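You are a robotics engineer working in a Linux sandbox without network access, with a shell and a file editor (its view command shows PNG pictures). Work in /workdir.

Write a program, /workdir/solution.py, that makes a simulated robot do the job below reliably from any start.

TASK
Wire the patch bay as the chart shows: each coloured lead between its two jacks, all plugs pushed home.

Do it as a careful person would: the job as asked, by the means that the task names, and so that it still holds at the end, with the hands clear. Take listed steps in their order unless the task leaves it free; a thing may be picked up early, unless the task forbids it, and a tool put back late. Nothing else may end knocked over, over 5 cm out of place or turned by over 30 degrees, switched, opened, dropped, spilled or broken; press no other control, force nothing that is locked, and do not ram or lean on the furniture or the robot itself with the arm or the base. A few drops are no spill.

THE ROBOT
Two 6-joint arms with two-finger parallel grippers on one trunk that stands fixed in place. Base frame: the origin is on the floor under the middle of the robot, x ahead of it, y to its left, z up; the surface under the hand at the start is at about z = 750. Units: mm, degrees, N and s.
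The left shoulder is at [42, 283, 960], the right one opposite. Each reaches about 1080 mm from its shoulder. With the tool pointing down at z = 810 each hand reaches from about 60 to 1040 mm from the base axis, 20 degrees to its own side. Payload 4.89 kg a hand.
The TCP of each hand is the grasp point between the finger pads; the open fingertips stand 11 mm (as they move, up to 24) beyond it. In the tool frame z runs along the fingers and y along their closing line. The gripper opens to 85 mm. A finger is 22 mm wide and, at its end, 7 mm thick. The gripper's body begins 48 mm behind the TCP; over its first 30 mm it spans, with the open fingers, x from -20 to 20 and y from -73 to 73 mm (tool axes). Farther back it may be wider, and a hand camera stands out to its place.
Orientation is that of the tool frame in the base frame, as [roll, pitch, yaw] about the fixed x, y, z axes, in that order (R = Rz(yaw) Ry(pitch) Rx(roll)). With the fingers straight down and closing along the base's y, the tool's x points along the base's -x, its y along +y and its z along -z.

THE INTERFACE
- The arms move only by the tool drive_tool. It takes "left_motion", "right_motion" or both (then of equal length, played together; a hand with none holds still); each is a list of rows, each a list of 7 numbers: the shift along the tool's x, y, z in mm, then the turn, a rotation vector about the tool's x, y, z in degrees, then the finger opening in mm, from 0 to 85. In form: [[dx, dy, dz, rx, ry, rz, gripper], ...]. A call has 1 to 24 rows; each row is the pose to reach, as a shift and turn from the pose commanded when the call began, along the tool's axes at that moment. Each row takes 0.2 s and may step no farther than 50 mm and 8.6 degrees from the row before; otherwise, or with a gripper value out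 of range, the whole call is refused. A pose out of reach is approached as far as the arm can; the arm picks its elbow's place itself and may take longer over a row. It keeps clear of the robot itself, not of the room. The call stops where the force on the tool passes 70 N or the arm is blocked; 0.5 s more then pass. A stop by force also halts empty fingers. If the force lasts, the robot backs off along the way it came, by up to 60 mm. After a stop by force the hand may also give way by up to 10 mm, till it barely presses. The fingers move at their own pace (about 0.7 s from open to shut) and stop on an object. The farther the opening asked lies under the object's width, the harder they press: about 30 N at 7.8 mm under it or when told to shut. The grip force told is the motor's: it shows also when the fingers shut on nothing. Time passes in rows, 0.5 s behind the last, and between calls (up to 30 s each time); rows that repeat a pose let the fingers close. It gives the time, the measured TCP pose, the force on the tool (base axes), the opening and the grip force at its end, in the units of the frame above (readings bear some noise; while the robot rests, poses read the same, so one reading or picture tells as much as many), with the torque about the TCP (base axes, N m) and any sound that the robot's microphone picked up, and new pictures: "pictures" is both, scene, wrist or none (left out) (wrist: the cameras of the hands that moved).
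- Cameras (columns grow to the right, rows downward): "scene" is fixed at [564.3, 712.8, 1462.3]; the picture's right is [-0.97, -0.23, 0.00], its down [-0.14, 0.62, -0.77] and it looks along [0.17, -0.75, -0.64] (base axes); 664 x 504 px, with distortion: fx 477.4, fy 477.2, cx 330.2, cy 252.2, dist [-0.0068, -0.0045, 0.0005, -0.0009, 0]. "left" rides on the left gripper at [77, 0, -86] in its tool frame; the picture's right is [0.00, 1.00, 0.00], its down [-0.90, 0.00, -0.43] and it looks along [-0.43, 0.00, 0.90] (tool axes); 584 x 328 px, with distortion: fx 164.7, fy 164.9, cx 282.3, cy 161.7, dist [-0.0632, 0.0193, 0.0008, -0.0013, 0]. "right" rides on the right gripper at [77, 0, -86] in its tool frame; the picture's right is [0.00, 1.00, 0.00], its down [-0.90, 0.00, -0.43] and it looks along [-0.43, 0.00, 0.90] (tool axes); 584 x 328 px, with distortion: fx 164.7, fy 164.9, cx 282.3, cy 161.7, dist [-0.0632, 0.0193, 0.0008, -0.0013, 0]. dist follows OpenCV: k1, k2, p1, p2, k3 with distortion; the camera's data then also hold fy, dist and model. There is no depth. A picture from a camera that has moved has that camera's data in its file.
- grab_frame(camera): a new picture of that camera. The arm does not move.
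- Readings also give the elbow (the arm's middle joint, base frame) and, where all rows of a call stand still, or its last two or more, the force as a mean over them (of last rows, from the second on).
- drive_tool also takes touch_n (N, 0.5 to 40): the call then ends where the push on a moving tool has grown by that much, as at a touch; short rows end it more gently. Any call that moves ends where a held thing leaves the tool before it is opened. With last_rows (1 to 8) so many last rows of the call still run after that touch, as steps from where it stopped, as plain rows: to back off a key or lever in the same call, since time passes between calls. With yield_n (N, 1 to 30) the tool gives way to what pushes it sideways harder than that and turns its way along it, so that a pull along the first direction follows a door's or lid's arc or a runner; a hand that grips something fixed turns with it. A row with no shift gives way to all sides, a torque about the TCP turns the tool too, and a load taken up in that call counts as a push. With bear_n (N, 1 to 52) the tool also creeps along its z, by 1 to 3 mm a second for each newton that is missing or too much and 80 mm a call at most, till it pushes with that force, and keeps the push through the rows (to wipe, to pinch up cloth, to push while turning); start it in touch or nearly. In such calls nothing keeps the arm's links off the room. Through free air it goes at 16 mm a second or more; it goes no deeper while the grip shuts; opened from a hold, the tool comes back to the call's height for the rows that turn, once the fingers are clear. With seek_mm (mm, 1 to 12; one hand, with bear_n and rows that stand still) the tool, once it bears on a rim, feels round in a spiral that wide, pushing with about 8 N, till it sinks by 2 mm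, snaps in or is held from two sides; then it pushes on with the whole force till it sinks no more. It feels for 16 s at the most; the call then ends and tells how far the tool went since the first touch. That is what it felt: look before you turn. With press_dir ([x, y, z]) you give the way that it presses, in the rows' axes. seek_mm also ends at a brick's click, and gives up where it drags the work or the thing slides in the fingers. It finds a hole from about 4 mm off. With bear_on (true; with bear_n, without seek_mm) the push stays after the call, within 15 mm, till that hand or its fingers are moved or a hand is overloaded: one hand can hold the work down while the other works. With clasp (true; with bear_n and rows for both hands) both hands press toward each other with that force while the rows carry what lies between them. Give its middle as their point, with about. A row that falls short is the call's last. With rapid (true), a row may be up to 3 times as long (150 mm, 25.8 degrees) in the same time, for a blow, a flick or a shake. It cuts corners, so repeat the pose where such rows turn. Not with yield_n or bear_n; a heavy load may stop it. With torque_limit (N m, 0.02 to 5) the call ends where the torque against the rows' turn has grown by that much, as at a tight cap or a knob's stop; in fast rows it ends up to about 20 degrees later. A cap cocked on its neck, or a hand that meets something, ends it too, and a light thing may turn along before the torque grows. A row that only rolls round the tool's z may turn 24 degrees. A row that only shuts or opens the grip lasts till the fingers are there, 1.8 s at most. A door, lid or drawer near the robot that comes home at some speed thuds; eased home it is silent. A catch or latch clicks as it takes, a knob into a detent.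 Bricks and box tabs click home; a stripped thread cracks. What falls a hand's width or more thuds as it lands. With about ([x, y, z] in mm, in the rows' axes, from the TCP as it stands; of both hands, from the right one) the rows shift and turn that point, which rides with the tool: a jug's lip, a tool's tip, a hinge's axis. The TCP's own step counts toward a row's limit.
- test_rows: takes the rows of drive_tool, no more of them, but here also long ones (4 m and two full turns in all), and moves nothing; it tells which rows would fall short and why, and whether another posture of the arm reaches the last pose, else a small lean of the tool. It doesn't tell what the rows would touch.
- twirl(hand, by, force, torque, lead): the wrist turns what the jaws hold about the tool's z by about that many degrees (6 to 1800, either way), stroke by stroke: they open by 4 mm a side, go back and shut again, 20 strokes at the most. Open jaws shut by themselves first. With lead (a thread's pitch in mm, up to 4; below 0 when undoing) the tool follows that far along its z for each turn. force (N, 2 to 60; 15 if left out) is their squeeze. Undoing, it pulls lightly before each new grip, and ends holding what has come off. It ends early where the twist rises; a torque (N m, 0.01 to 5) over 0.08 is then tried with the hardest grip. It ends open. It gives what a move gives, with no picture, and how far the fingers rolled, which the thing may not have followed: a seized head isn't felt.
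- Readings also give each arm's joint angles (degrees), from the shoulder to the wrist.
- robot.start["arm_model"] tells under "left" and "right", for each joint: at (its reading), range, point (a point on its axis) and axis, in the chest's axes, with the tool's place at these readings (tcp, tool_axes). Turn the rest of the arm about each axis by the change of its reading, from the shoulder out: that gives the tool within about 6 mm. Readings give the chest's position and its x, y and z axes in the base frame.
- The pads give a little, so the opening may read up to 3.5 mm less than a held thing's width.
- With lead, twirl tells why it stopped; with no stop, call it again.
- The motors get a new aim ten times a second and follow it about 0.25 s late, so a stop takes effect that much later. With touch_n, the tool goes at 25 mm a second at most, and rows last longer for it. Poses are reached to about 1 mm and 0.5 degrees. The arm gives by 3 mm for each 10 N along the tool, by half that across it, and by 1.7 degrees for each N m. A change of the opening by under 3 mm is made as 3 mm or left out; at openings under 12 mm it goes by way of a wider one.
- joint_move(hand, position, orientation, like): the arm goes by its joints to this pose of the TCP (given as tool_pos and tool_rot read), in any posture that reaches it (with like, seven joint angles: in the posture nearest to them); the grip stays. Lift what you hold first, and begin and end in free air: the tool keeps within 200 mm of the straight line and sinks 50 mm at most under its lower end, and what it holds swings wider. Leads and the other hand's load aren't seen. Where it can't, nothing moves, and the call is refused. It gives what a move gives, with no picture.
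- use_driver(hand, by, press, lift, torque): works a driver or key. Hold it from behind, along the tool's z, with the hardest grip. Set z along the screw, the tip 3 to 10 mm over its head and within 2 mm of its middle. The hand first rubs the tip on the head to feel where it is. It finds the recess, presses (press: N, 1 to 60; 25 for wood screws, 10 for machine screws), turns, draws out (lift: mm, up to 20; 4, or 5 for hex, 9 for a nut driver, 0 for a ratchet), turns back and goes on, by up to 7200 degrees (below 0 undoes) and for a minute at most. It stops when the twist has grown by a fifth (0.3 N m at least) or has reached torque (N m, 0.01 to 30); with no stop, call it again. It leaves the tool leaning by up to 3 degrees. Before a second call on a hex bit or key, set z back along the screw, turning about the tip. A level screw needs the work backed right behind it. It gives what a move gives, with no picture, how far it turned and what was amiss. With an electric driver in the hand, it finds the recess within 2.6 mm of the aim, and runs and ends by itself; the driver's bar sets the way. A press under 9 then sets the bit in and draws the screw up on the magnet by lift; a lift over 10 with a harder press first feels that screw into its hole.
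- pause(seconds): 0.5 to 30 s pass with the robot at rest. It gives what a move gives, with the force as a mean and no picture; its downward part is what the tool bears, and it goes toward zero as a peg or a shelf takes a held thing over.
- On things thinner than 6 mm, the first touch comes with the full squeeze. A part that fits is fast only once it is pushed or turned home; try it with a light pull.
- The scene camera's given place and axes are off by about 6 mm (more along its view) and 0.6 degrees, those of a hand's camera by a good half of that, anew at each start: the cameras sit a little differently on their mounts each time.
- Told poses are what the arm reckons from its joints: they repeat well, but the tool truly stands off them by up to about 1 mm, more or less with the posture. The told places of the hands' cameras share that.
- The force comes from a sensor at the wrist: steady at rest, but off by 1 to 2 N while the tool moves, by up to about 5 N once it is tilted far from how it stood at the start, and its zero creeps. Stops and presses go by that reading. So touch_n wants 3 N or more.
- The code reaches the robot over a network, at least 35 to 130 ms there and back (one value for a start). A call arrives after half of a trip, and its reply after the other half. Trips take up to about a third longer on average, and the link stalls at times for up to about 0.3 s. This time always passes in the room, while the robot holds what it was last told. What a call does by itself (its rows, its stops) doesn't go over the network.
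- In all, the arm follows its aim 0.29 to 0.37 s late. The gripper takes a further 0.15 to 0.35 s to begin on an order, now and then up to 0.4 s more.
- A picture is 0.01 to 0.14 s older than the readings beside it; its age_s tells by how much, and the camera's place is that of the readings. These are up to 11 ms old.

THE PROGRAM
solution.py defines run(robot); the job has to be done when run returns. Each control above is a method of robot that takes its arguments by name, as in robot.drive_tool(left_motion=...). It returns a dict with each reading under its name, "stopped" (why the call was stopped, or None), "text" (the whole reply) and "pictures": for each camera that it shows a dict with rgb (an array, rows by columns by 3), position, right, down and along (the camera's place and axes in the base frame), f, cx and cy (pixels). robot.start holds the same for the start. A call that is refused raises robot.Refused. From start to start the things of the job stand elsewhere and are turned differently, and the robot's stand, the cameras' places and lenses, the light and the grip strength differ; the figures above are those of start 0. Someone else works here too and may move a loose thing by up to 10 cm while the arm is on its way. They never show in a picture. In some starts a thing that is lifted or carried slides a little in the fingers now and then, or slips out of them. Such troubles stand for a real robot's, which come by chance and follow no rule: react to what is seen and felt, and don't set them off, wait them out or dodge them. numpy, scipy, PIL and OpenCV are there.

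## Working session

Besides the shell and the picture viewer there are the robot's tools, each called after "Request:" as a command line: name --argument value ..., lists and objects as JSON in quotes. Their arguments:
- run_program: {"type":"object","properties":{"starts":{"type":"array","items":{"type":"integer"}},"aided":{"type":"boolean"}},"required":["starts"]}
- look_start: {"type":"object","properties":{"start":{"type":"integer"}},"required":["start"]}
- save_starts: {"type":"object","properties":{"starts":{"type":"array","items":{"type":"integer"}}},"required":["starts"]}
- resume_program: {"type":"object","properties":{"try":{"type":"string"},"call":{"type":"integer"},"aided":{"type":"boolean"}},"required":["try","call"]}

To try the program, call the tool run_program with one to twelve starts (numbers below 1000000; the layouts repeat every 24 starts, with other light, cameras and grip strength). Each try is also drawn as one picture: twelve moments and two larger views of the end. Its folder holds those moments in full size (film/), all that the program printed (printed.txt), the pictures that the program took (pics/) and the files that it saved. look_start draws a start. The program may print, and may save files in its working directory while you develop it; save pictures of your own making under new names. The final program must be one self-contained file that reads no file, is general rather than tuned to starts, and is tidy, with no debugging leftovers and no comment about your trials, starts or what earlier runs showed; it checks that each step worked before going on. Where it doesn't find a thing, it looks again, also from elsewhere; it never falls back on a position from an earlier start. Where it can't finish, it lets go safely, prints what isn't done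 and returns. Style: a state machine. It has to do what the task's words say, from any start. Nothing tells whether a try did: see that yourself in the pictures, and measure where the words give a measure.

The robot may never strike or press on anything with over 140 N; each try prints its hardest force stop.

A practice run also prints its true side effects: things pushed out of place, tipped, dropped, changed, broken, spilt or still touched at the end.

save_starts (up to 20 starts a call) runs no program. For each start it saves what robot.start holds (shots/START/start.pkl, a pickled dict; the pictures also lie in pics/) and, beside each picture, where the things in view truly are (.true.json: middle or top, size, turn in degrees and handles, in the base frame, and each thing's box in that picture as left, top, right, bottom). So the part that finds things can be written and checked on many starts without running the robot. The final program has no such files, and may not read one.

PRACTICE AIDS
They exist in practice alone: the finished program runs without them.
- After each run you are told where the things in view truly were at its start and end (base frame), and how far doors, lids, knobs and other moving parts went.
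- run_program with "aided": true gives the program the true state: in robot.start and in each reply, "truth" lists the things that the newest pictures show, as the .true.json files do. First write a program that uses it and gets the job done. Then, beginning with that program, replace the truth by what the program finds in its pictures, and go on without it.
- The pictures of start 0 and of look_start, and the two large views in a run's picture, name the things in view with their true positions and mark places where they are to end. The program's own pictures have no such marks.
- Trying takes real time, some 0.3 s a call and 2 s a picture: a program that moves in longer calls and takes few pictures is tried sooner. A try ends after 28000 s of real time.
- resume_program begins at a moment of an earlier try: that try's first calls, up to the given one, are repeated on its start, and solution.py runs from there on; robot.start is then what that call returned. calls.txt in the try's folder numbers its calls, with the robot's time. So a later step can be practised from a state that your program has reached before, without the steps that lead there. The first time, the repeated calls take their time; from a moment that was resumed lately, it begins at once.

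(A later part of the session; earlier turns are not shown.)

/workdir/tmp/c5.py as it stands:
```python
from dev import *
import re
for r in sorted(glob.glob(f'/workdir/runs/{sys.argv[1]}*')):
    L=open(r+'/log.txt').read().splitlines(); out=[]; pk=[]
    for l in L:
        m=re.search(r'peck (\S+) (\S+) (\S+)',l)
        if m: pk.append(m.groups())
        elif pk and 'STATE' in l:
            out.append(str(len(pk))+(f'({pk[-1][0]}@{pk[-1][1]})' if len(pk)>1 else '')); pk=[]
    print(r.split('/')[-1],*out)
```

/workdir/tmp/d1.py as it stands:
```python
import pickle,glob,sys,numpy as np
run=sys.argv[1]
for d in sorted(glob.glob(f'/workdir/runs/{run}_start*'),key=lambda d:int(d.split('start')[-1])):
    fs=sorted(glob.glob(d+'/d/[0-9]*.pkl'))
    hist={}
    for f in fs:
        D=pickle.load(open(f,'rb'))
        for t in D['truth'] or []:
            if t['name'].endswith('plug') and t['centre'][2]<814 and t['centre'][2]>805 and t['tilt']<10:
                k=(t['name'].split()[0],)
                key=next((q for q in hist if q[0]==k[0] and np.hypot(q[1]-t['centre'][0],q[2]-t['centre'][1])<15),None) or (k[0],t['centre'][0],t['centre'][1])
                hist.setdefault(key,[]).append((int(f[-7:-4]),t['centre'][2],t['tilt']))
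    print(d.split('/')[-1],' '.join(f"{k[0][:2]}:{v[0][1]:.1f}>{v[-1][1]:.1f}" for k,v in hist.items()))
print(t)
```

Request:
run_program --starts '[24,30,33,34,35,37,38,39,40,41,42,45]' --aided true

```text
start 24: the program ran to its end; ended at 2473 s after 1129 calls; force stops 0; side effects: none; picture: runs/019_start24/film.png
truly, at the start (base frame, mm): red lead middle [697.0, 156.0, 762.0]; red plug middle [645.0, 232.0, 757.0], turned -157.0 degrees; red plug middle [681.0, 249.0, 757.0], turned -156.0 degrees; blue lead middle [847.0, -541.0, 756.0]; blue plug middle [940.0, -553.0, 757.0], turned 68.0 degrees; blue plug middle [927.0, -591.0, 757.0], turned 71.0 degrees; yellow lead middle [735.0, -526.0, 762.0]; yellow plug middle [820.0, -491.0, 757.0], turned 102.0 degrees; yellow plug middle [830.0, -523.0, 760.0], turned 96.0 degrees; green lead middle [882.0, 252.0, 762.0]; green plug middle [790.0, 235.0, 757.0], turned -91.0 degrees; green plug middle [790.0, 275.0, 757.0], turned -91.0 degrees; white lead middle [865.0, 190.0, 762.0]; white plug middle [785.0, 143.0, 757.0], turned -71.0 degrees; white plug middle [771.0, 180.0, 757.0], turned -71.0 degrees; purple lead middle [631.0, -415.0, 762.0]
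truly, at the end (base frame, mm): red lead middle [891.0, 6.0, 899.0]; red plug middle [923.0, 25.0, 809.0], turned 48.0 degrees; red plug middle [851.0, 2.0, 809.0], turned 74.0 degrees; blue lead middle [888.0, 16.0, 900.0]; blue plug middle [913.0, -13.0, 809.0], turned 86.0 degrees; blue plug middle [861.0, 40.0, 809.0], turned 69.0 degrees; yellow lead middle [870.0, -55.0, 899.0]; yellow plug middle [904.0, -52.0, 809.0], turned 45.0 degrees; yellow plug middle [833.0, -76.0, 809.0], turned -61.0 degrees; green lead middle [860.0, -128.0, 898.0]; green plug middle [895.0, -91.0, 809.0], turned 61.0 degrees; green plug middle [814.0, -154.0, 809.0], turned 35.0 degrees; white lead middle [850.0, -125.0, 901.0]; white plug middle [885.0, -130.0, 809.0], turned 43.0 degrees; white plug middle [823.0, -115.0, 809.0], turned 7.0 degrees; purple lead middle [834.0, -229.0, 900.0]

start 30: the program ran to its end; ended at 2842 s after 1369 calls; force stops 0; side effects: none; picture: runs/019_start30/film.png
truly, at the start (base frame, mm): red lead middle [681.0, 189.0, 762.0]; red plug middle [665.0, 281.0, 757.0], turned 178.0 degrees; red plug middle [705.0, 280.0, 757.0], turned 178.0 degrees; blue lead middle [841.0, -404.0, 755.0]; blue plug middle [930.0, -372.0, 757.0], turned 96.0 degrees; blue plug middle [936.0, -411.0, 757.0], turned 97.0 degrees; yellow lead middle [783.0, -453.0, 761.0]; yellow plug middle [874.0, -473.0, 757.0], turned 66.0 degrees; yellow plug middle [849.0, -523.0, 757.0], turned 57.0 degrees; green lead middle [882.0, 352.0, 762.0]; green plug middle [790.0, 335.0, 757.0], turned -91.0 degrees; green plug middle [790.0, 375.0, 757.0], turned -91.0 degrees; white lead middle [899.0, 266.0, 762.0]; white plug middle [809.0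, 243.0, 757.0], turned -87.0 degrees; white plug middle [806.0, 283.0, 757.0], turned -87.0 degrees; purple lead middle [748.0, -340.0, 762.0]
truly, at the end (base frame, mm): red lead middle [810.0, 90.0, 900.0]; red plug middle [832.0, 120.0, 809.0], turned 63.0 degrees; red plug middle [776.0, 69.0, 809.0], turned 87.0 degrees; blue lead middle [804.0, 99.0, 900.0]; blue plug middle [839.0, 81.0, 809.0], turned 82.0 degrees; blue plug middle [769.0, 108.0, 809.0], turned 68.0 degrees; yellow lead middle [821.0, -16.0, 883.0]; yellow plug middle [847.0, 41.0, 809.0], turned 75.0 degrees; yellow plug middle [791.0, -10.0, 809.0], turned 48.0 degrees; green lead middle [838.0, -33.0, 896.0]; green plug middle [854.0, 2.0, 809.0], turned 71.0 degrees; green plug middle [806.0, -88.0, 809.0], turned 79.0 degrees; white lead middle [843.0, -61.0, 894.0]; white plug middle [862.0, -37.0, 809.0], turned 63.0 degrees; white plug middle [799.0, -49.0, 809.0], turned 25.0 degrees; purple lead middle [853.0, -147.0, 899.0]

start 33: the program ran to its end; ended at 2517 s after 1191 calls; force stops 0; side effects: none; picture: runs/019_start33/film.png
truly, at the start (base frame, mm): red lead middle [682.0, 97.0, 762.0]; red plug middle [667.0, 189.0, 757.0], turned 177.0 degrees; red plug middle [707.0, 188.0, 757.0], turned 177.0 degrees; blue lead middle [734.0, -500.0, 762.0]; blue plug middle [824.0, -524.0, 757.0], turned 64.0 degrees; blue plug middle [807.0, -560.0, 757.0], turned 64.0 degrees; yellow lead middle [826.0, -475.0, 762.0]; yellow plug middle [918.0, -464.0, 757.0], turned 86.0 degrees; yellow plug middle [916.0, -504.0, 757.0], turned 86.0 degrees; green lead middle [932.0, 302.0, 762.0]; green plug middle [840.0, 285.0, 757.0], turned -91.0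 degrees; green plug middle [840.0, 325.0, 757.0], turned -91.0 degrees; white lead middle [981.0, 167.0, 762.0]; white plug middle [902.0, 119.0, 757.0], turned -70.0 degrees; white plug middle [888.0, 156.0, 757.0], turned -70.0 degrees; purple lead middle [754.0, -375.0, 762.0]
truly, at the end (base frame, mm): red lead middle [861.0, 12.0, 900.0]; red plug middle [891.0, 31.0, 809.0], turned 63.0 degrees; red plug middle [830.0, -14.0, 809.0], turned 176.0 degrees; blue lead middle [866.0, -5.0, 896.0]; blue plug middle [894.0, -9.0, 809.0], turned 64.0 degrees; blue plug middle [827.0, 25.0, 809.0], turned 62.0 degrees; yellow lead middle [871.0, -73.0, 900.0]; yellow plug middle [898.0, -49.0, 809.0], turned 76.0 degrees; yellow plug middle [837.0, -94.0, 809.0], turned 31.0 degrees; green lead middle [880.0, -135.0, 898.0]; green plug middle [901.0, -89.0, 809.0], turned 59.0 degrees; green plug middle [844.0, -174.0, 809.0], turned 26.0 degrees; white lead middle [871.0, -135.0, 901.0]; white plug middle [904.0, -129.0, 809.0], turned 49.0 degrees; white plug middle [841.0, -134.0, 809.0], turned 27.0 degrees; purple lead middle [886.0, -239.0, 900.0]

start 34: the program ran to its end; ended at 2516 s after 1159 calls; force stops 0; side effects: none; picture: runs/019_start34/film.png
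truly, at the start (base frame, mm): red lead middle [634.0, 230.0, 762.0]; red plug middle [671.0, 315.0, 757.0], turned 145.0 degrees; red plug middle [704.0, 293.0, 757.0], turned 145.0 degrees; blue lead middle [703.0, -617.0, 762.0]; blue plug middle [784.0, -572.0, 757.0], turned 107.0 degrees; blue plug middle [796.0, -610.0, 757.0], turned 107.0 degrees; yellow lead middle [797.0, -501.0, 762.0]; yellow plug middle [889.0, -489.0, 757.0], turned 86.0 degrees; yellow plug middle [887.0, -529.0, 757.0], turned 86.0 degrees; green lead middle [882.0, 253.0, 762.0]; green plug middle [790.0, 235.0, 757.0], turned -91.0 degrees; green plug middle [790.0, 275.0, 757.0], turned -91.0 degrees; white lead middle [988.0, 152.0, 762.0]; white plug middle [898.0, 130.0, 757.0], turned -88.0 degrees; white plug middle [896.0, 170.0, 757.0], turned -88.0 degrees; purple lead middle [785.0, -355.0, 762.0]
truly, at the end (base frame, mm): red lead middle [835.0, 8.0, 899.0]; red plug middle [806.0, -20.0, 809.0], turned -2.0 degrees; red plug middle [864.0, 28.0, 809.0], turned -116.0 degrees; blue lead middle [830.0, 5.0, 898.0]; blue plug middle [870.0, -11.0, 809.0], turned 66.0 degrees; blue plug middle [801.0, 20.0, 809.0], turned 24.0 degrees; yellow lead middle [847.0, -74.0, 900.0]; yellow plug middle [875.0, -51.0, 809.0], turned 42.0 degrees; yellow plug middle [817.0, -99.0, 809.0], turned 9.0 degrees; green lead middle [860.0, -138.0, 898.0]; green plug middle [880.0, -91.0, 809.0], turned 57.0 degrees; green plug middle [828.0, -178.0, 809.0], turned 41.0 degrees; white lead middle [851.0, -137.0, 901.0]; white plug middle [885.0, -130.0, 809.0], turned 47.0 degrees; white plug middle [822.0, -138.0, 809.0], turned 10.0 degrees; purple lead middle [873.0, -240.0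, 900.0]

start 35: the program ran to its end; ended at 2810 s after 1299 calls; force stops 0; side effects: none; picture: runs/019_start35/film.png
truly, at the start (base frame, mm): red lead middle [699.0, 181.0, 762.0]; red plug middle [698.0, 274.0, 757.0], turned 168.0 degrees; red plug middle [737.0, 266.0, 757.0], turned 169.0 degrees; blue lead middle [673.0, -566.0, 762.0]; blue plug middle [755.0, -521.0, 757.0], turned 106.0 degrees; blue plug middle [767.0, -559.0, 757.0], turned 107.0 degrees; yellow lead middle [872.0, -494.0, 762.0]; yellow plug middle [963.0, -473.0, 757.0], turned 91.0 degrees; yellow plug middle [964.0, -513.0, 757.0], turned 91.0 degrees; green lead middle [932.0, 302.0, 762.0]; green plug middle [840.0, 285.0, 757.0], turned -91.0 degrees; green plug middle [840.0, 325.0, 757.0], turned -91.0 degrees; white lead middle [982.0, 212.0, 762.0]; white plug middle [889.0, 198.0, 757.0], turned -93.0 degrees; white plug middle [891.0, 238.0, 757.0], turned -93.0 degrees; purple lead middle [799.0, -348.0, 762.0]
truly, at the end (base frame, mm): red lead middle [832.0, 29.0, 899.0]; red plug middle [861.0, 54.0, 809.0], turned 79.0 degrees; red plug middle [813.0, -4.0, 809.0], turned 47.0 degrees; blue lead middle [834.0, 29.0, 899.0]; blue plug middle [874.0, 16.0, 809.0], turned 74.0 degrees; blue plug middle [800.0, 34.0, 809.0], turned 57.0 degrees; yellow lead middle [863.0, -50.0, 900.0]; yellow plug middle [887.0, -22.0, 809.0], turned 75.0 degrees; yellow plug middle [839.0, -80.0, 809.0], turned 31.0 degrees; green lead middle [889.0, -110.0, 898.0]; green plug middle [899.0, -60.0, 809.0], turned 72.0 degrees; green plug middle [864.0, -156.0, 809.0], turned 39.0 degrees; white lead middle [879.0, -111.0, 901.0]; white plug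 middle [912.0, -98.0, 809.0], turned 41.0 degrees; white plug middle [851.0, -118.0, 809.0], turned 20.0 degrees; purple lead middle [920.0, -207.0, 900.0]

start 37: the program ran to its end; ended at 1246 s after 543 calls; force stops 5, the hardest at 94 N; side effects: patch chart is still touched; picture: runs/019_start37/film.png
truly, at the start (base frame, mm): red lead middle [680.0, 76.0, 762.0]; red plug middle [675.0, 169.0, 757.0], turned 171.0 degrees; red plug middle [715.0, 163.0, 757.0], turned 171.0 degrees; blue lead middle [732.0, -495.0, 758.0]; blue plug middle [829.0, -499.0, 762.0], turned 70.0 degrees; blue plug middle [801.0, -566.0, 760.0], turned 43.0 degrees; yellow lead middle [843.0, -509.0, 755.0]; yellow plug middle [925.0, -463.0, 757.0], turned -66.0 degrees; yellow plug middle [937.0, -501.0, 757.0], turned -64.0 degrees; green lead middle [932.0, 303.0, 762.0]; green plug middle [840.0, 285.0, 757.0], turned -91.0 degrees; green plug middle [840.0, 325.0, 757.0], turned -91.0 degrees; white lead middle [1019.0, 115.0, 758.0]; white plug middle [931.0, 147.0, 757.0], turned -125.0 degrees; white plug middle [951.0, 181.0, 757.0], turned -94.0 degrees; purple lead middle [797.0, -322.0, 762.0]
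truly, at the end (base frame, mm): red lead middle [850.0, 37.0, 896.0]; red plug middle [874.0, 45.0, 809.0], turned 64.0 degrees; red plug middle [810.0, 74.0, 811.0], turned 68.0 degrees; blue lead middle [859.0, 20.0, 910.0]; blue plug middle [881.0, 6.0, 809.0], turned 59.0 degrees; blue plug middle [826.0, 21.0, 836.0], turned 61.0 degrees; yellow lead middle [876.0, -31.0, 913.0]; yellow plug middle [889.0, -34.0, 809.0], turned 58.0 degrees; yellow plug middle [850.0, -10.0, 837.0], turned 82.0 degrees; green lead middle [893.0, -56.0, 910.0]; green plug middle [897.0, -73.0, 809.0], turned 43.0 degrees; green plug middle [863.0, -45.0, 836.0], turned 38.0 degrees; white lead middle [816.0, 325.0, 937.0]; white plug middle [875.0, 270.0, 956.0], turned 125.0 degrees; white plug middle [717.0, 400.0, 934.0], turned -134.0 degrees; purple lead middle [919.0, -174.0, 911.0]

start 38: the program ran to its end; ended at 2526 s after 1212 calls; force stops 0; side effects: none; picture: runs/019_start38/film.png
truly, at the start (base frame, mm): red lead middle [644.0, 108.0, 762.0]; red plug middle [643.0, 201.0, 757.0], turned 169.0 degrees; red plug middle [682.0, 194.0, 757.0], turned 169.0 degrees; blue lead middle [875.0, -563.0, 762.0]; blue plug middle [967.0, -580.0, 757.0], turned 67.0 degrees; blue plug middle [952.0, -617.0, 757.0], turned 68.0 degrees; yellow lead middle [700.0, -507.0, 762.0]; yellow plug middle [791.0, -490.0, 757.0], turned 89.0 degrees; yellow plug middle [792.0, -530.0, 757.0], turned 89.0 degrees; green lead middle [882.0, 253.0, 762.0]; green plug middle [790.0, 235.0, 757.0], turned -91.0 degrees; green plug middle [790.0, 275.0, 757.0], turned -91.0 degrees; white lead middle [872.0, 140.0, 762.0]; white plug middle [779.0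, 131.0, 757.0], turned -95.0 degrees; white plug middle [782.0, 170.0, 757.0], turned -95.0 degrees; purple lead middle [628.0, -338.0, 762.0]
truly, at the end (base frame, mm): red lead middle [848.0, -3.0, 900.0]; red plug middle [875.0, 24.0, 809.0], turned 49.0 degrees; red plug middle [812.0, -18.0, 809.0], turned 44.0 degrees; blue lead middle [841.0, -2.0, 899.0]; blue plug middle [876.0, -15.0, 809.0], turned 52.0 degrees; blue plug middle [811.0, 22.0, 809.0], turned 53.0 degrees; yellow lead middle [843.0, -107.0, 884.0]; yellow plug middle [878.0, -56.0, 809.0], turned 49.0 degrees; yellow plug middle [816.0, -98.0, 809.0], turned 63.0 degrees; green lead middle [859.0, -130.0, 896.0]; green plug middle [880.0, -95.0, 809.0], turned 43.0 degrees; green plug middle [820.0, -178.0, 809.0], turned 31.0 degrees; white lead middle [860.0, -158.0, 895.0]; white plug middle [882.0, -135.0, 809.0], turned 32.0 degrees; white plug middle [818.0, -138.0, 809.0], turned 21.0 degrees; purple lead middle [860.0, -243.0, 900.0]

start 39: the program ran to its end; ended at 2496 s after 1199 calls; force stops 0; side effects: none; picture: runs/019_start39/film.png
truly, at the start (base frame, mm): red lead middle [691.0, 167.0, 754.0]; red plug middle [683.0, 260.0, 757.0], turned 172.0 degrees; red plug middle [723.0, 256.0, 757.0], turned 174.0 degrees; blue lead middle [696.0, -539.0, 761.0]; blue plug middle [786.0, -517.0, 757.0], turned 97.0 degrees; blue plug middle [789.0, -557.0, 757.0], turned 93.0 degrees; yellow lead middle [796.0, -515.0, 757.0]; yellow plug middle [876.0, -465.0, 757.0], turned 109.0 degrees; yellow plug middle [890.0, -502.0, 757.0], turned 110.0 degrees; green lead middle [882.0, 302.0, 762.0]; green plug middle [790.0, 285.0, 757.0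], turned -91.0 degrees; green plug middle [790.0, 325.0, 757.0], turned -91.0 degrees; white lead middle [827.0, 105.0, 758.0]; white plug middle [739.0, 139.0, 757.0], turned -130.0 degrees; white plug middle [761.0, 173.0, 757.0], turned -123.0 degrees; purple lead middle [622.0, -376.0, 762.0]
truly, at the end (base frame, mm): red lead middle [838.0, 12.0, 900.0]; red plug middle [869.0, 29.0, 809.0], turned 73.0 degrees; red plug middle [802.0, -5.0, 809.0], turned -172.0 degrees; blue lead middle [831.0, 11.0, 899.0]; blue plug middle [866.0, -11.0, 809.0], turned 42.0 degrees; blue plug middle [806.0, 35.0, 809.0], turned -14.0 degrees; yellow lead middle [821.0, -59.0, 897.0]; yellow plug middle [862.0, -51.0, 809.0], turned 45.0 degrees; yellow plug middle [795.0, -85.0, 809.0], turned -27.0 degrees; green lead middle [827.0, -128.0, 898.0]; green plug middle [859.0, -91.0, 809.0], turned 31.0 degrees; green plug middle [788.0, -164.0, 809.0], turned -9.0 degrees; white lead middle [822.0, -125.0, 901.0]; white plug middle [855.0, -130.0, 809.0], turned 66.0 degrees; white plug middle [792.0, -125.0, 809.0], turned 46.0 degrees; purple lead middle [817.0, -234.0, 900.0]

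start 40: the program ran to its end; ended at 2268 s after 1080 calls; force stops 0; side effects: none; picture: runs/019_start40/film.png
truly, at the start (base frame, mm): red lead middle [636.0, 165.0, 762.0]; red plug middle [642.0, 257.0, 757.0], turned 165.0 degrees; red plug middle [680.0, 248.0, 757.0], turned 166.0 degrees; blue lead middle [677.0, -497.0, 762.0]; blue plug middle [766.0, -523.0, 757.0], turned 62.0 degrees; blue plug middle [748.0, -558.0, 757.0], turned 62.0 degrees; yellow lead middle [798.0, -448.0, 762.0]; yellow plug middle [890.0, -455.0, 757.0], turned 74.0 degrees; yellow plug middle [880.0, -494.0, 757.0], turned 74.0 degrees; green lead middle [882.0, 302.0, 762.0]; green plug middle [790.0, 285.0, 757.0], turned -91.0 degrees; green plug middle [790.0, 325.0, 757.0], turned -91.0 degrees; white lead middle [934.0, 221.0, 762.0]; white plug middle [844.0, 201.0, 757.0], turned -89.0 degrees; white plug middle [842.0, 241.0, 757.0], turned -89.0 degrees; purple lead middle [820.0, -282.0, 762.0]
truly, at the end (base frame, mm): red lead middle [866.0, 85.0, 900.0]; red plug middle [901.0, 94.0, 809.0], turned 51.0 degrees; red plug middle [831.0, 68.0, 809.0], turned 159.0 degrees; blue lead middle [867.0, 68.0, 896.0]; blue plug middle [893.0, 55.0, 809.0], turned 48.0 degrees; blue plug middle [839.0, 106.0, 809.0], turned 20.0 degrees; yellow lead middle [853.0, 0.0, 900.0]; yellow plug middle [885.0, 15.0, 809.0], turned 13.0 degrees; yellow plug middle [815.0, -11.0, 809.0], turned 4.0 degrees; green lead middle [845.0, -63.0, 898.0]; green plug middle [877.0, -24.0, 809.0], turned 31.0 degrees; green plug middle [799.0, -89.0, 809.0], turned 18.0 degrees; white lead middle [835.0, -60.0, 901.0]; white plug middle [869.0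, -63.0, 809.0], turned 16.0 degrees; white plug middle [807.0, -50.0, 809.0], turned 8.0 degrees; purple lead middle [824.0, -192.0, 870.0]

start 41: the program ran to its end; ended at 2681 s after 1204 calls; force stops 0; side effects: none; picture: runs/019_start41/film.png
truly, at the start (base frame, mm): red lead middle [631.0, 42.0, 762.0]; red plug middle [621.0, 134.0, 757.0], turned 174.0 degrees; red plug middle [660.0, 131.0, 757.0], turned 174.0 degrees; blue lead middle [733.0, -641.0, 762.0]; blue plug middle [802.0, -579.0, 757.0], turned 120.0 degrees; blue plug middle [823.0, -613.0, 757.0], turned 120.0 degrees; yellow lead middle [807.0, -496.0, 762.0]; yellow plug middle [899.0, -487.0, 757.0], turned 84.0 degrees; yellow plug middle [896.0, -527.0, 757.0], turned 85.0 degrees; green lead middle [882.0, 252.0, 762.0]; green plug middle [790.0, 235.0, 757.0], turned -91.0 degrees; green plug middle [790.0, 275.0, 757.0], turned -91.0 degrees; white lead middle [866.0, 116.0, 758.0]; white plug middle [775.0, 143.0, 757.0], turned -122.0 degrees; white plug middle [794.0, 178.0, 757.0], turned -119.0 degrees; purple lead middle [792.0, -433.0, 762.0]
truly, at the end (base frame, mm): red lead middle [879.0, 25.0, 900.0]; red plug middle [919.0, 35.0, 809.0], turned 48.0 degrees; red plug middle [846.0, 14.0, 809.0], turned 90.0 degrees; blue lead middle [879.0, 23.0, 888.0]; blue plug middle [908.0, -4.0, 809.0], turned 55.0 degrees; blue plug middle [858.0, 52.0, 809.0], turned -31.0 degrees; yellow lead middle [861.0, -24.0, 885.0]; yellow plug middle [897.0, -42.0, 809.0], turned 15.0 degrees; yellow plug middle [824.0, -63.0, 809.0], turned -32.0 degrees; green lead middle [849.0, -115.0, 898.0]; green plug middle [886.0, -81.0, 809.0],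 turned 48.0 degrees; green plug middle [802.0, -140.0, 809.0], turned 43.0 degrees; white lead middle [844.0, -105.0, 900.0]; white plug middle [874.0, -119.0, 809.0], turned 32.0 degrees; white plug middle [813.0, -101.0, 809.0], turned -43.0 degrees; purple lead middle [819.0, -216.0, 900.0]

start 42: the program ran to its end; ended at 2556 s after 1230 calls; force stops 0; side effects: none; picture: runs/019_start42/film.png
truly, at the start (base frame, mm): red lead middle [664.0, 45.0, 762.0]; red plug middle [671.0, 138.0, 757.0], turned 164.0 degrees; red plug middle [709.0, 128.0, 757.0], turned 164.0 degrees; blue lead middle [874.0, -473.0, 762.0]; blue plug middle [966.0, -460.0, 757.0], turned 86.0 degrees; blue plug middle [964.0, -500.0, 757.0], turned 87.0 degrees; yellow lead middle [765.0, -538.0, 762.0]; yellow plug middle [852.0, -507.0, 757.0], turned 98.0 degrees; yellow plug middle [859.0, -547.0, 757.0], turned 98.0 degrees; green lead middle [882.0, 252.0, 762.0]; green plug middle [790.0, 235.0, 757.0], turned -91.0 degrees; green plug middle [790.0, 275.0, 757.0], turned -91.0 degrees; white lead middle [915.0, 100.0, 762.0]; white plug middle [824.0, 116.0, 757.0], turned -111.0 degrees; white plug middle [837.0, 153.0, 757.0], turned -110.0 degrees; purple lead middle [708.0, -450.0, 762.0]
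truly, at the end (base frame, mm): red lead middle [821.0, -37.0, 899.0]; red plug middle [840.0, -5.0, 809.0], turned 58.0 degrees; red plug middle [787.0, -58.0, 809.0], turned 90.0 degrees; blue lead middle [812.0, -37.0, 899.0]; blue plug middle [849.0, -44.0, 809.0], turned 61.0 degrees; blue plug middle [778.0, -19.0, 809.0], turned 26.0 degrees; yellow lead middle [831.0, -108.0, 900.0]; yellow plug middle [858.0, -83.0, 809.0], turned 56.0 degrees; yellow plug middle [804.0, -136.0, 809.0], turned 11.0 degrees; green lead middle [843.0, -168.0, 899.0]; green plug middle [867.0, -122.0, 809.0], turned 73.0 degrees; green plug middle [822.0, -214.0, 809.0], turned 58.0 degrees; white lead middle [850.0, -174.0, 900.0]; white plug middle [876.0, -161.0, 809.0], turned 73.0 degrees; white plug middle [813.0, -175.0, 809.0], turned 40.0 degrees; purple lead middle [871.0, -272.0, 900.0]

start 45: the program ran to its end; ended at 2670 s after 1238 calls; force stops 0; side effects: patch box was pushed out of place; blue patch a is still touched; red patch lead is still touched; blue patch lead is still touched; picture: runs/019_start45/film.png
truly, at the start (base frame, mm): red lead middle [674.0, 272.0, 762.0]; red plug middle [630.0, 354.0, 757.0], turned -163.0 degrees; red plug middle [668.0, 366.0, 757.0], turned -163.0 degrees; blue lead middle [852.0, -458.0, 762.0]; blue plug middle [942.0, -433.0, 757.0], turned 94.0 degrees; blue plug middle [945.0, -473.0, 757.0], turned 94.0 degrees; yellow lead middle [726.0, -403.0, 762.0]; yellow plug middle [817.0, -386.0, 757.0], turned 90.0 degrees; yellow plug middle [817.0, -426.0, 757.0], turned 90.0 degrees; green lead middle [882.0, 352.0, 762.0]; green plug middle [790.0, 335.0, 757.0], turned -91.0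 degrees; green plug middle [790.0, 375.0, 757.0], turned -91.0 degrees; white lead middle [896.0, 212.0, 762.0]; white plug middle [809.0, 178.0, 757.0], turned -80.0 degrees; white plug middle [802.0, 217.0, 757.0], turned -80.0 degrees; purple lead middle [687.0, -356.0, 762.0]
truly, at the end (base frame, mm): red lead middle [764.0, 97.0, 972.0]; red plug middle [780.0, 147.0, 885.0], turned 62.0 degrees; red plug middle [730.0, 92.0, 879.0], turned 41.0 degrees; blue lead middle [771.0, 123.0, 957.0]; blue plug middle [790.0, 77.0, 973.0], turned 19.0 degrees; blue plug middle [787.0, 50.0, 863.0], turned -9.0 degrees; yellow lead middle [810.0, 45.0, 884.0]; yellow plug middle [853.0, 62.0, 785.0], turned 138.0 degrees; yellow plug middle [751.0, 19.0, 851.0], turned 7.0 degrees; green lead middle [805.0, -31.0, 927.0]; green plug middle [812.0, 37.0, 851.0], turned 59.0 degrees; green plug middle [772.0, -55.0, 833.0], turned 25.0 degrees; white lead middle [798.0, -33.0, 930.0]; white plug middle [823.0, 0.0, 842.0], turned 55.0 degrees; white plug middle [762.0, -18.0, 842.0], turned 49.0 degrees; purple lead middle [832.0, -129.0, 905.0]
The left arm is not drawn back: a cord holds the hand back
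Not done: the blue plug in OUT jack 2.
Not done: the blue plug in IN jack 1.
```

```bash
cd /workdir && tmp/sb 019 && ./py tmp/c5.py 019 && python3 tmp/d1.py 019 | head -12
```

```text
019_start24 snaps 14 2472.7 s END real 2576
019_start30 snaps 14 2842.2 s END real 2894
    bring_first red: tug stopped in row 21 (right hand): force on too p20
    bring_first blue: tug stopped in row 24 (right hand): force on too p43
    bring_first orange: tug stopped in row 20 (right hand): force on too p155
    take_second yellow: tug stopped in row 13 (left hand): force on tool p210
    take_second yellow: a cord holds hand back p210
    take_second yellow: tug stopped in row 15 (left hand): force on tool p223
019_start33 snaps 14 2516.7 s END real 2650
019_start34 snaps 14 2516.1 s END real 2675
019_start35 snaps 15 2809.5 s END real 2879
    bring_first purple: tug stopped in row 24 (right hand): force on too p110
    bring_first purple: a cord holds hand back p110
    bring_first purple: tug stopped in row 24 (right hand): force on too p119
    bring_first purple: tug stopped in row 19 (right hand): force on too p119
    take_second orange: loose plug cannot be brought to its jack p155,159
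    unplug orange: sound ['heard: pop'] p161
    take_second red: fingers stopped at 0 mm p214
019_start37 snaps 5 1245.4 s END real 1245
    find_lead white: white lead is caught under chart p86,90,94
    move_lead white: STOPPED stopped in row 14 (left hand): force on  p100
    move_lead white: stopped in row 14 (left hand): force on tool pas p100
    recover white: STOPPED stopped in row 13 (left hand): force on  p101
    recover white: stopped in row 13 (left hand): force on tool pas p101
    recover white: STOPPED stopped in row 11 (left hand): force on  p102
    recover white: stopped in row 11 (left hand): force on tool pas p102
    recover white: STOPPED stopped in row 7 (left hand): force on t p103
    recover white: stopped in row 7 (left hand): force on tool pass p103
    find_lead white: STOPPED stopped in row 4 (left hand): force on t p109
    find_lead white: stopped in row 4 (left hand): force on tool pass p109
    find_lead orange: arm fell short p128
    recover orange: ABORT p128
019_start38 snaps 14 2525.6 s END real 2693
019_start39 snaps 15 2495.5 s END real 2604
    take_second orange: loose plug cannot be brought to its jack p144,148
    unplug orange: sound ['heard: pop'] p150
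    take_second blue: tug stopped in row 15 (right hand): force on too p206
019_start40 snaps 14 2267.9 s END real 2307
    bring_first orange: tug stopped in row 19 (right hand): force on too p127
    take_second purple: tug stopped in row 24 (left hand): force on tool p151
019_start41 snaps 14 2680.8 s END real 2839
    bring_first red: tug stopped in row 24 (right hand): force on too p20
    bring_first blue: tug stopped in row 21 (right hand): force on too p38
    bring_first yellow: tug stopped in row 24 (right hand): force on too p60
    bring_first white: tug stopped in row 24 (right hand): force on too p100
    bring_first purple: tug stopped in row 16 (right hand): force on too p117
    bring_first purple: tug stopped in row 14 (right hand): force on too p117
    take_second yellow: tug stopped in row 17 (left hand): force on tool p217
019_start42 snaps 14 2556.1 s END real 2657
019_start45 snaps 13 2670.1 s END real 3317
    move_lead yellow: fingers stopped at 0 mm p51
    bring_first white: tug stopped in row 17 (right hand): force on too p102
    bring_first purple: tug stopped in row 21 (right hand): force on too p120
    check_second blue: loose plug was not found p199
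    take_second blue: loose plug was not found p206
    take_second blue: loose plug cannot be brought to its jack p210
    unplug blue: sound ['heard: pop'] p212,212
    bring_first blue: tug stopped in row 7 (left hand): force on tool  p212
    bring_first blue: a cord holds hand back p212
    recover blue: tug stopped in row 8 (left hand): force on tool  p212
    recover blue: a cord holds hand back p212
    recover blue: tug stopped in row 4 (left hand): force on tool  p212
    recover blue: a cord holds hand back p212
    recover blue: tug stopped in row 4 (left hand): force on tool  p212
    recover blue: a cord holds hand back p212
    choose_lead blue: tug stopped in row 2 (left hand): force on tool  p212
    choose_lead blue: a cord holds hand back p212
    choose_lead blue: tug stopped in row 3 (left hand): force on tool  p212
    choose_lead blue: a cord holds hand back p212
    choose_lead blue: tug stopped in row 3 (left hand): force on tool  p212
    choose_lead blue: a cord holds hand back p212
    choose_lead blue: tug stopped in row 2 (left hand): force on tool  p212
    choose_lead blue: a cord holds hand back p212
    choose_lead blue: tug stopped in row 3 (left hand): force on tool  p212
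    choose_lead blue: a cord holds hand back p212
    choose_lead blue: tug stopped in row 3 (left hand): force on tool  p212
    choose_lead blue: a cord holds hand back p212
    choose_lead blue: tug stopped in row 3 (left hand): force on tool  p212
    choose_lead blue: a cord holds hand back p212
    choose_lead blue: tug stopped in row 4 (left hand): force on tool  p212
    choose_lead blue: a cord holds hand back p212
    choose_lead blue: tug stopped in row 3 (left hand): force on tool  p212
    choose_lead blue: a cord holds hand back p212
    choose_lead blue: tug stopped in row 3 (left hand): force on tool  p212
    choose_lead blue: a cord holds hand back p212
    choose_lead blue: tug stopped in row 3 (left hand): force on tool  p212
    choose_lead blue: a cord holds hand back p212
    choose_lead blue: tug stopped in row 3 (left hand): force on tool  p212
    choose_lead blue: a cord holds hand back p212
    choose_lead blue: tug stopped in row 3 (left hand): force on tool  p212
    choose_lead blue: a cord holds hand back p212
    choose_lead blue: tug stopped in row 3 (left hand): force on tool  p212
    choose_lead blue: a cord holds hand back p212
    choose_lead blue: tug stopped in row 3 (left hand): force on tool  p212
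    choose_lead blue: a cord holds hand back p212
    choose_lead blue: tug stopped in row 3 (left hand): force on tool  p212
    choose_lead blue: a cord holds hand back p212
    choose_lead blue: tug stopped in row 3 (left hand): force on tool  p212
    choose_lead blue: a cord holds hand back p212
    choose_lead blue: tug stopped in row 3 (left hand): force on tool  p212
    choose_lead blue: a cord holds hand back p212
    choose_lead blue: tug stopped in row 2 (left hand): force on tool  p212
    choose_lead blue: a cord holds hand back p212
    choose_lead blue: tug stopped in row 3 (left hand): force on tool  p212
    choose_lead blue: a cord holds hand back p212
    choose_lead blue: tug stopped in row 3 (left hand): force on tool  p212
    choose_lead blue: a cord holds hand back p212
    choose_lead blue: tug stopped in row 3 (left hand): force on tool  p212
    choose_lead blue: a cord holds hand back p212
    choose_lead blue: tug stopped in row 2 (left hand): force on tool  p212
    choose_lead blue: a cord holds hand back p212
    choose_lead blue: tug stopped in row 3 (left hand): force on tool  p212
    choose_lead blue: a cord holds hand back p212
    choose_lead blue: tug stopped in row 3 (left hand): force on tool  p212,212
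    choose_lead blue: a cord holds hand back p212
    finish blue: tug stopped in row 2 (left hand): force on tool  p212
019_start24 2(0.0@300) 2(0.0@270) 2(0.0@300) 2(0.0@285) 2(0.0@300) 2(0.0@315) 2(0.0@330) 2(0.0@345) 2(0.0@15) 2(0.0@345) 2(0.0@15) 2(0.0@30) 2(0.0@0) 2(0.0@0)
019_start30 2(0.0@285) 2(0.0@270) 3(3.4@0) 2(0.0@270) 2(0.0@285) 2(0.0@315) 2(0.0@315) 2(0.0@345) 4(3.4@180) 2(0.0@330) 9(6.8@0) 2(0.0@315) 4(3.4@180) 2(0.0@345)
019_start33 2(0.0@285) 2(0.0@285) 2(0.0@270) 2(0.0@285) 2(0.0@285) 2(0.0@315) 2(0.0@315) 3(3.4@0) 2(0.0@345) 2(0.0@345) 3(3.4@0) 3(3.4@0) 2(0.0@345) 5(1.7@180)
019_start34 2(0.0@285) 2(0.0@75) 2(0.0@300) 2(0.0@285) 2(0.0@300) 2(0.0@285) 2(0.0@300) 2(0.0@345) 2(0.0@330) 4(3.4@180) 4(3.4@180) 2(0.0@315) 3(3.4@0) 3(3.4@0)
019_start35 2(0.0@270) 2(0.0@75) 2(0.0@270) 2(0.0@270) 2(0.0@300) 2(0.0@285) 2(0.0@315) 2(0.0@300) 3(3.4@0) 4(3.4@180) 2(0.0@315) 2(0.0@345) 3(3.4@0) 2(0.0@315) 2(0.0@345)
019_start37 2(0.0@285) 2(0.0@270) 2(0.0@300) 2(0.0@300) 2(0.0@315)
019_start38 3(3.4@0) 2(0.0@285) 4(3.4@180) 2(0.0@300) 2(0.0@300) 2(0.0@300) 2(0.0@315) 3(3.4@0) 4(3.4@180) 2(0.0@330) 3(3.4@0) 4(3.4@180) 2(0.0@345) 2(0.0@0)
019_start39 2(0.0@285) 2(0.0@285) 2(0.0@300) 2(0.0@315) 2(0.0@285) 2(0.0@330) 2(0.0@345) 2(0.0@330) 2(0.0@15) 4(3.4@180) 2(0.0@345) 2(0.0@0) 2(0.0@0) 4(3.4@180) 3(3.4@0)
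019_start40 2(0.0@300) 2(0.0@300) 2(0.0@330) 2(0.0@315) 2(0.0@315) 2(0.0@315) 2(0.0@330) 3(3.4@0) 2(0.0@0) 2(0.0@0) 2(0.0@15) 3(3.4@0) 2(0.0@0) 2(0.0@0)
019_start41 2(0.0@300) 2(0.0@270) 2(0.0@315) 4(3.4@180) 2(0.0@315) 2(0.0@330) 2(0.0@330) 2(0.0@345) 2(0.0@0) 4(3.4@180) 2(0.0@15) 2(0.0@345) 3(3.4@0) 2(0.0@15)
019_start42 2(0.0@285) 2(0.0@285) 2(0.0@285) 2(0.0@270) 2(0.0@270) 2(0.0@315) 2(0.0@315) 11(5.9@30) 2(0.0@345) 2(0.0@330) 2(0.0@0) 3(3.4@0) 2(0.0@330) 2(0.0@330)
019_start45 2(0.0@300) 2(0.0@300) 2(0.0@75) 2(0.0@300) 2(0.0@300) 2(0.0@315) 2(0.0@330) 2(0.0@345) 2(0.0@345) 4(3.4@180) 4(3.4@180) 2(0.0@0) 5(3.4@60)
019_start24 re:809.0>809.0 ye:812.0>812.0 bl:809.0>809.0 ye:809.0>809.0 gr:809.0>809.0 wh:809.0>809.0 wh:809.0>809.0 gr:809.0>809.0 ye:809.0>809.0 bl:809.0>809.0 re:809.0>809.0
019_start30 re:809.0>809.0 bl:809.0>809.0 ye:809.0>809.0 gr:809.0>809.0 wh:809.0>809.0 wh:809.0>809.0 ye:809.0>809.0 bl:809.0>809.0 gr:809.0>809.0 re:809.0>809.0
019_start33 re:809.0>809.0 bl:809.0>809.0 ye:809.0>809.0 gr:809.0>809.0 wh:809.0>809.0 wh:809.0>809.0 gr:809.0>809.0 ye:809.0>809.0 bl:809.0>809.0 re:809.0>809.0
019_start34 re:809.0>809.0 bl:809.0>809.0 ye:809.0>809.0 gr:809.0>809.0 wh:809.0>809.0 wh:809.0>809.0 gr:809.0>809.0 bl:809.0>809.0 ye:809.0>809.0 re:809.0>809.0
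019_start35 re:809.0>809.0 bl:809.0>809.0 ye:809.0>809.0 gr:809.0>809.0 wh:809.0>809.0 pu:809.0>809.0 wh:809.0>809.0 gr:809.0>809.0 ye:809.0>809.0 re:809.0>809.0 bl:809.0>809.0
019_start37 re:809.0>809.0 bl:809.0>809.0 ye:811.0>811.0 ye:807.0>807.0 ye:809.0>809.0 gr:809.0>809.0
019_start38 re:809.0>809.0 bl:809.0>809.0 ye:809.0>809.0 gr:809.0>809.0 wh:809.0>809.0 wh:809.0>809.0 ye:809.0>809.0 gr:809.0>809.0 bl:809.0>809.0 re:809.0>809.0
019_start39 re:809.0>809.0 bl:809.0>809.0 ye:807.0>807.0 ye:809.0>809.0 gr:809.0>809.0 wh:809.0>809.0 wh:809.0>809.0 gr:809.0>809.0 ye:809.0>809.0 bl:809.0>809.0 re:809.0>809.0
019_start40 re:809.0>809.0 bl:809.0>809.0 ye:806.0>806.0 ye:809.0>809.0 gr:809.0>809.0 wh:809.0>809.0 wh:809.0>809.0 gr:809.0>809.0 ye:809.0>809.0 bl:809.0>809.0 re:809.0>809.0
019_start41 re:809.0>809.0 bl:809.0>809.0 ye:809.0>809.0 gr:809.0>809.0 wh:809.0>809.0 wh:809.0>809.0 gr:809.0>809.0 bl:809.0>809.0 ye:809.0>809.0 re:809.0>809.0
019_start42 re:809.0>809.0 bl:809.0>809.0 ye:810.0>810.0 ye:809.0>809.0 gr:809.0>809.0 wh:809.0>809.0 wh:809.0>809.0 gr:809.0>809.0 ye:809.0>809.0 bl:809.0>809.0 re:809.0>809.0
019_start45 re:809.0>809.0 bl:809.0>809.0 ye:809.0>809.0 gr:809.0>809.0 wh:809.0>809.0 wh:809.0>809.0 gr:809.0>809.0 ye:809.0>809.0 re:809.0>809.0
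```

View /workdir/runs/019_start45/film.png

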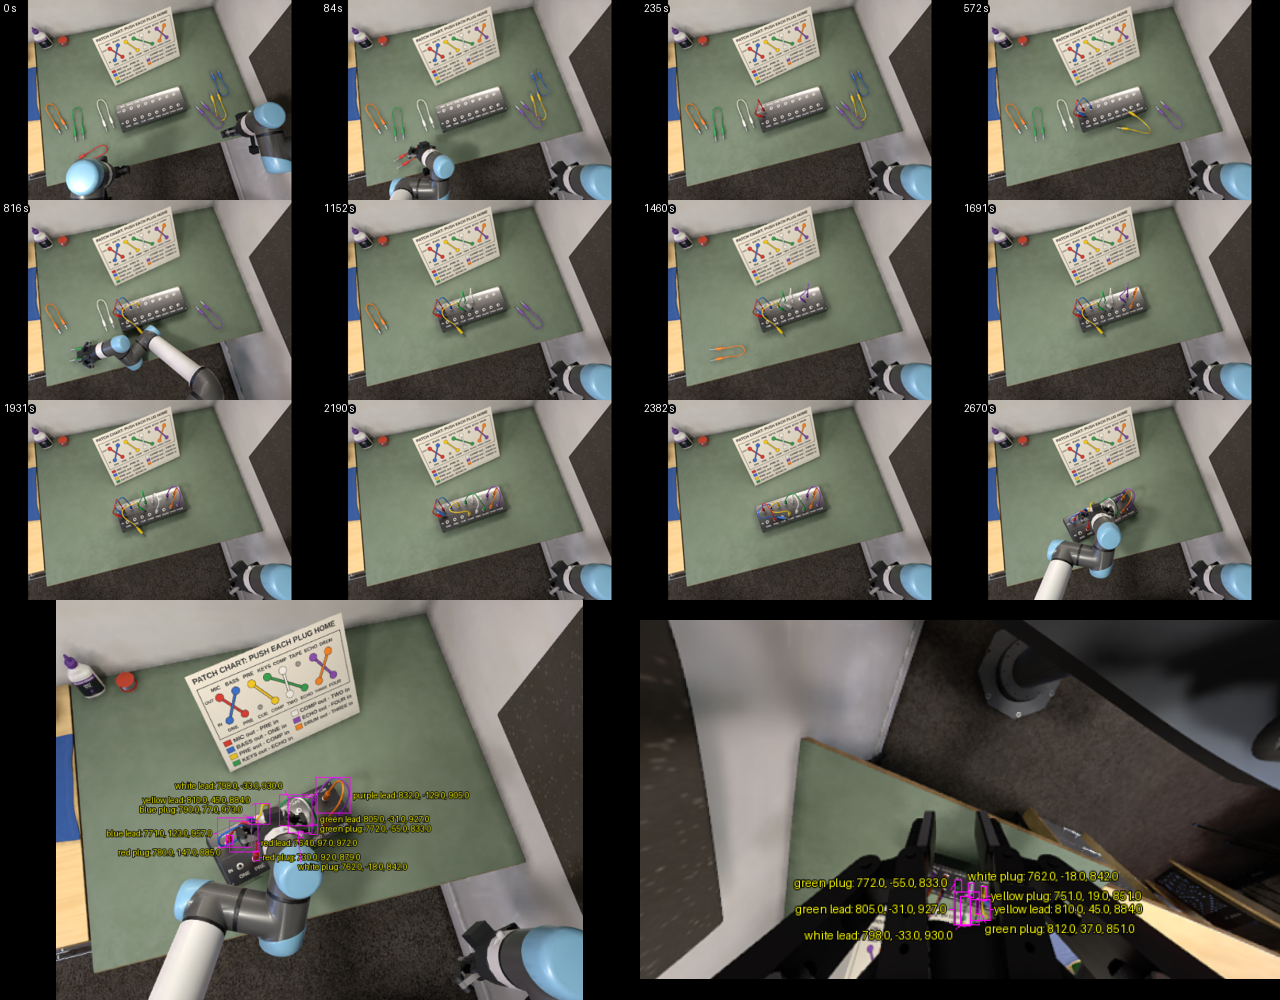

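```bash
cd /workdir && tmp/lg2 019_start45 170 211 170; grep -E "p21[12]\]" runs/019_start45/log.txt | sed 's/stopped in row.*lies on the*//' | cut -c1-170 | head -60
```

```text
 | p171 2nd [-30, -33, 25, 0.83, [0.37, -0.15 | p171 second plan 3.8 left 35.0 0.7 28.0 leans [-65, -80, -80, -80, -80, -80, -80, -95, -95, -95] [[-40, -48], [-40, -48], [-20, -64], [0, -80], [20, -96], [40, -96], [60, -96] | p172 last look [ 0.2 -0.1 -0.3] 1.4 0.93 0.97 | TRUE along 3.2 off [4. 0.3 1.2] ang 22.5 | p172 width 13.7 28.9 [-0.2 0.4 0.2] [1.1 0.3 0.6] | p173 peck 3.4 180 9.3 | p173 <snap']
c956 p175 take_second yellow | p178 2nd [-32, -124, -40, 0.66, [0.37, -0.76 | p178 second plan 4.1 left 45.0 2.5 28.0 leans [-95, -95, -95, -95] [[-20, -112], [0, -96], [20, -80], [40, -64]] | p179 last look [-0.8 -0.2 0.3] 2.0 0.83 0.94 | TRUE along 1.9 off [ 4.4 -2.4 1.3] ang 33.2 | p179 width 14.0 29.1 [0.5 0.3 0.6] [1.4 1.3 1.4] | p180 peck 0.0 0 6.5 | p180 <snap']
c1012 p182 take_second blue | p185 2nd [-52, -22, 20, 0.92, [0.46, -0.46 | p185 second plan 1000.0 | p185 after red 3.5
c1020 p186 take_second red | p189 2nd [-27, -30, 21, 0.94, [0.5, -0.18 | p189 second plan 9.2 left 45.0 5.6 28.0 leans [-141, -141, -141, -141, -141] [[-40, -32], [-20, -48], [0, -64], [20, -64], [40, -64]] | p190 last look [-0.1 -0. 0.1] 0.1 0.14 0.22 | TRUE along 1.7 off [3.4 1.9 0.2] ang 25.3 | p190 width 13.7 29.2 [0.5 0.3 0.9] [4.9 0.7 4.2] | p191 peck 3.4 60 8.0 | p191 <snap']
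c1096 p193 check_second blue | p199 2nd ] | p199 SETBACK the loose plug was not found
c1112 p200 take_second blue | p206 2nd ] | p206 SETBACK the loose plug was not found
c1129 p207 take_second blue | p210 2nd [35, -73, -2, 0.89, [0.83, -0.55 | p210 second plan 1000.0 | p210 SETBACK the loose plug cannot be brought to its jack
c1138 p211 unplug blue
[2460.7 c1138 p211]    fixtures: chart [1064.  -79.  750.] -76.2 0.724
[2460.7 c1138 p211]    fixtures: bay [824. -42. 802.] -84.2 0.049 0.049
[2460.7 c1138 p211] STATE unplug blue
[2460.7 c1138 p211]     route  left [0, 19, 1] [(2.5, 0.1), (158.5, 37.4)]
[2470.0 c1142 p212]    last look [0. 0. 0.] 0.0 0.89 1.0 | TRUE along 0.0 off [0.7 0.8 0. ] ang 0.0
[2477.3 c1146 p212]    width 14.0 25.0 [ 0.1 -0.5  0.1] [-0.7 -5.5  3.7]
[2480.7 c1147 p212]     sound ['heard: pop']
[2480.7 c1147 p212]    pulled [-1.5 -5.9 -8.6] 14.0
[2482.8 c1148 p212]     sound ['heard: pop']
[2482.8 c1148 p212] STATE bring_first blue
[2482.8 c1148 p212]     route  left [0, 5, 1] [(5.3, 2.6), (0.5, 0.1)]
[2489.9 c1150 p212]     tug   [ -1.1  -0.6 -17.1] [ -1.1   1.6 -15.1] [828.  50. 970.] 5
[2489.9 c1150 p212] SETBACK a cord holds the hand back
[2489.9 c1150 p212] STATE recover blue
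[2489.9 c1150 p212]     route  left [0, 8, 2, 1] [(2.5, 1.6), (0.9, 0.1), (6.1, 1.6)]
[2499.2 c1152 p212]     tug   [ -0.4  -2.  -19.7] [ -0.9   3.6 -13.3] [ 802.   33. 1000.] 6
[2499.2 c1152 p212] SETBACK a cord holds the hand back
[2499.2 c1152 p212] STATE recover blue
[2499.2 c1152 p212]     route  left [0, 8, 1] [(0.7, 0.1), (1.5, 0.2)]
[2503.5 c1154 p212]     tug   [  0.4  -0.6 -17.9] [  0.3   4.5 -13. ] [ 803.   34. 1003.] 2
[2503.5 c1154 p212] SETBACK a cord holds the hand back
[2503.5 c1154 p212] STATE recover blue
[2503.5 c1154 p212]     route  left [0, 8, 1] [(0.7, 0.1), (1.5, 0.2)]
[2507.9 c1156 p212]     tug   [  0.   -1.2 -18. ] [  0.    4.4 -12.8] [ 803.   36. 1007.] 2
[2507.9 c1156 p212] SETBACK a cord holds the hand back
[2507.9 c1156 p212] STATE recover blue
[2517.0 c1159 p212] STATE choose_lead blue
[2517.0 c1159 p212]     route  left [0, 5, 1] [(0.8, 0.1), (2.0, 0.1)]
[2519.7 c1161 p212]     tug   [ -0.9   0.2 -16.3] [  0.3   2.6 -15.4] [ 782.   26. 1002.] 0
[2519.7 c1161 p212] SETBACK a cord holds the hand back
[2519.7 c1161 p212] STATE shake_off blue
[2523.6 c1163 p212] STATE choose_lead blue
[2523.6 c1163 p212]     route  left [0, 1] [(2.8, 0.1)]
[2527.1 c1165 p212]     tug   [  0.1  -2.3 -18.9] [  0.2   2.  -15.7] [ 782.   25. 1002.] 1
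[2527.1 c1165 p212] SETBACK a cord holds the hand back
[2527.1 c1165 p212] STATE shake_off blue
[2529.6 c1166 p212] STATE choose_lead blue
[2529.6 c1166 p212]     route  left [0, 5, 1] [(0.8, 0.1), (2.0, 0.1)]
[2532.9 c1168 p212]     tug   [  0.    0.4 -16.5] [  0.5   3.6 -13.8] [ 782.   27. 1002.] 1
[2532.9 c1168 p212] SETBACK a cord holds the hand back
[2532.9 c1168 p212] STATE shake_off blue
[2535.5 c1169 p212] STATE choose_lead blue
[2535.5 c1169 p212]     route  left [0, 1] [(2.8, 0.1)]
[2538.1 c1171 p212]     tug   [ -1.3   2.1 -14.7] [  0.1   4.1 -14.2] [ 782.   26. 1005.] 0
[2538.1 c1171 p212] SETBACK a cord holds the hand back
[2538.1 c1171 p212] STATE shake_off blue
[2539.8 c1172 p212] STATE choose_lead blue
[2539.8 c1172 p212]     route  left [0, 5, 1] [(0.8, 0.1), (2.0, 0.1)]
[2543.1 c1174 p212]     tug   [  0.9   1.7 -14.9] [ -0.1   4.4 -13.6] [ 782.   27. 1002.] 1
[2543.1 c1174 p212] SETBACK a cord holds the hand back
[2543.1 c1174 p212] STATE shake_off blue
[2545.8 c1175 p212] STATE choose_lead blue
[2545.8 c1175 p212]     route  left [0, 4, 1] [(0.8, 0.1), (2.0, 0.1)]
[2549.8 c1177 p212]     tug   [ -1.2   3.3 -14.6] [ -4.    5.1 -13. ] [ 780.   28. 1000.] 2
[2549.8 c1177 p212] SETBACK a cord holds the hand back
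[2549.8 c1177 p212] STATE shake_off blue
[2552.3 c1178 p212] STATE choose_lead blue
[2552.3 c1178 p212]     route  left [0, 5, 1] [(0.8, 0.1), (2.0, 0.1)]
[2555.8 c1180 p212]     tug   [  0.    2.2 -15. ] [ -0.8   5.  -13.1] [ 781.   29. 1002.] 1
[2555.8 c1180 p212] SETBACK a cord holds the hand back
```

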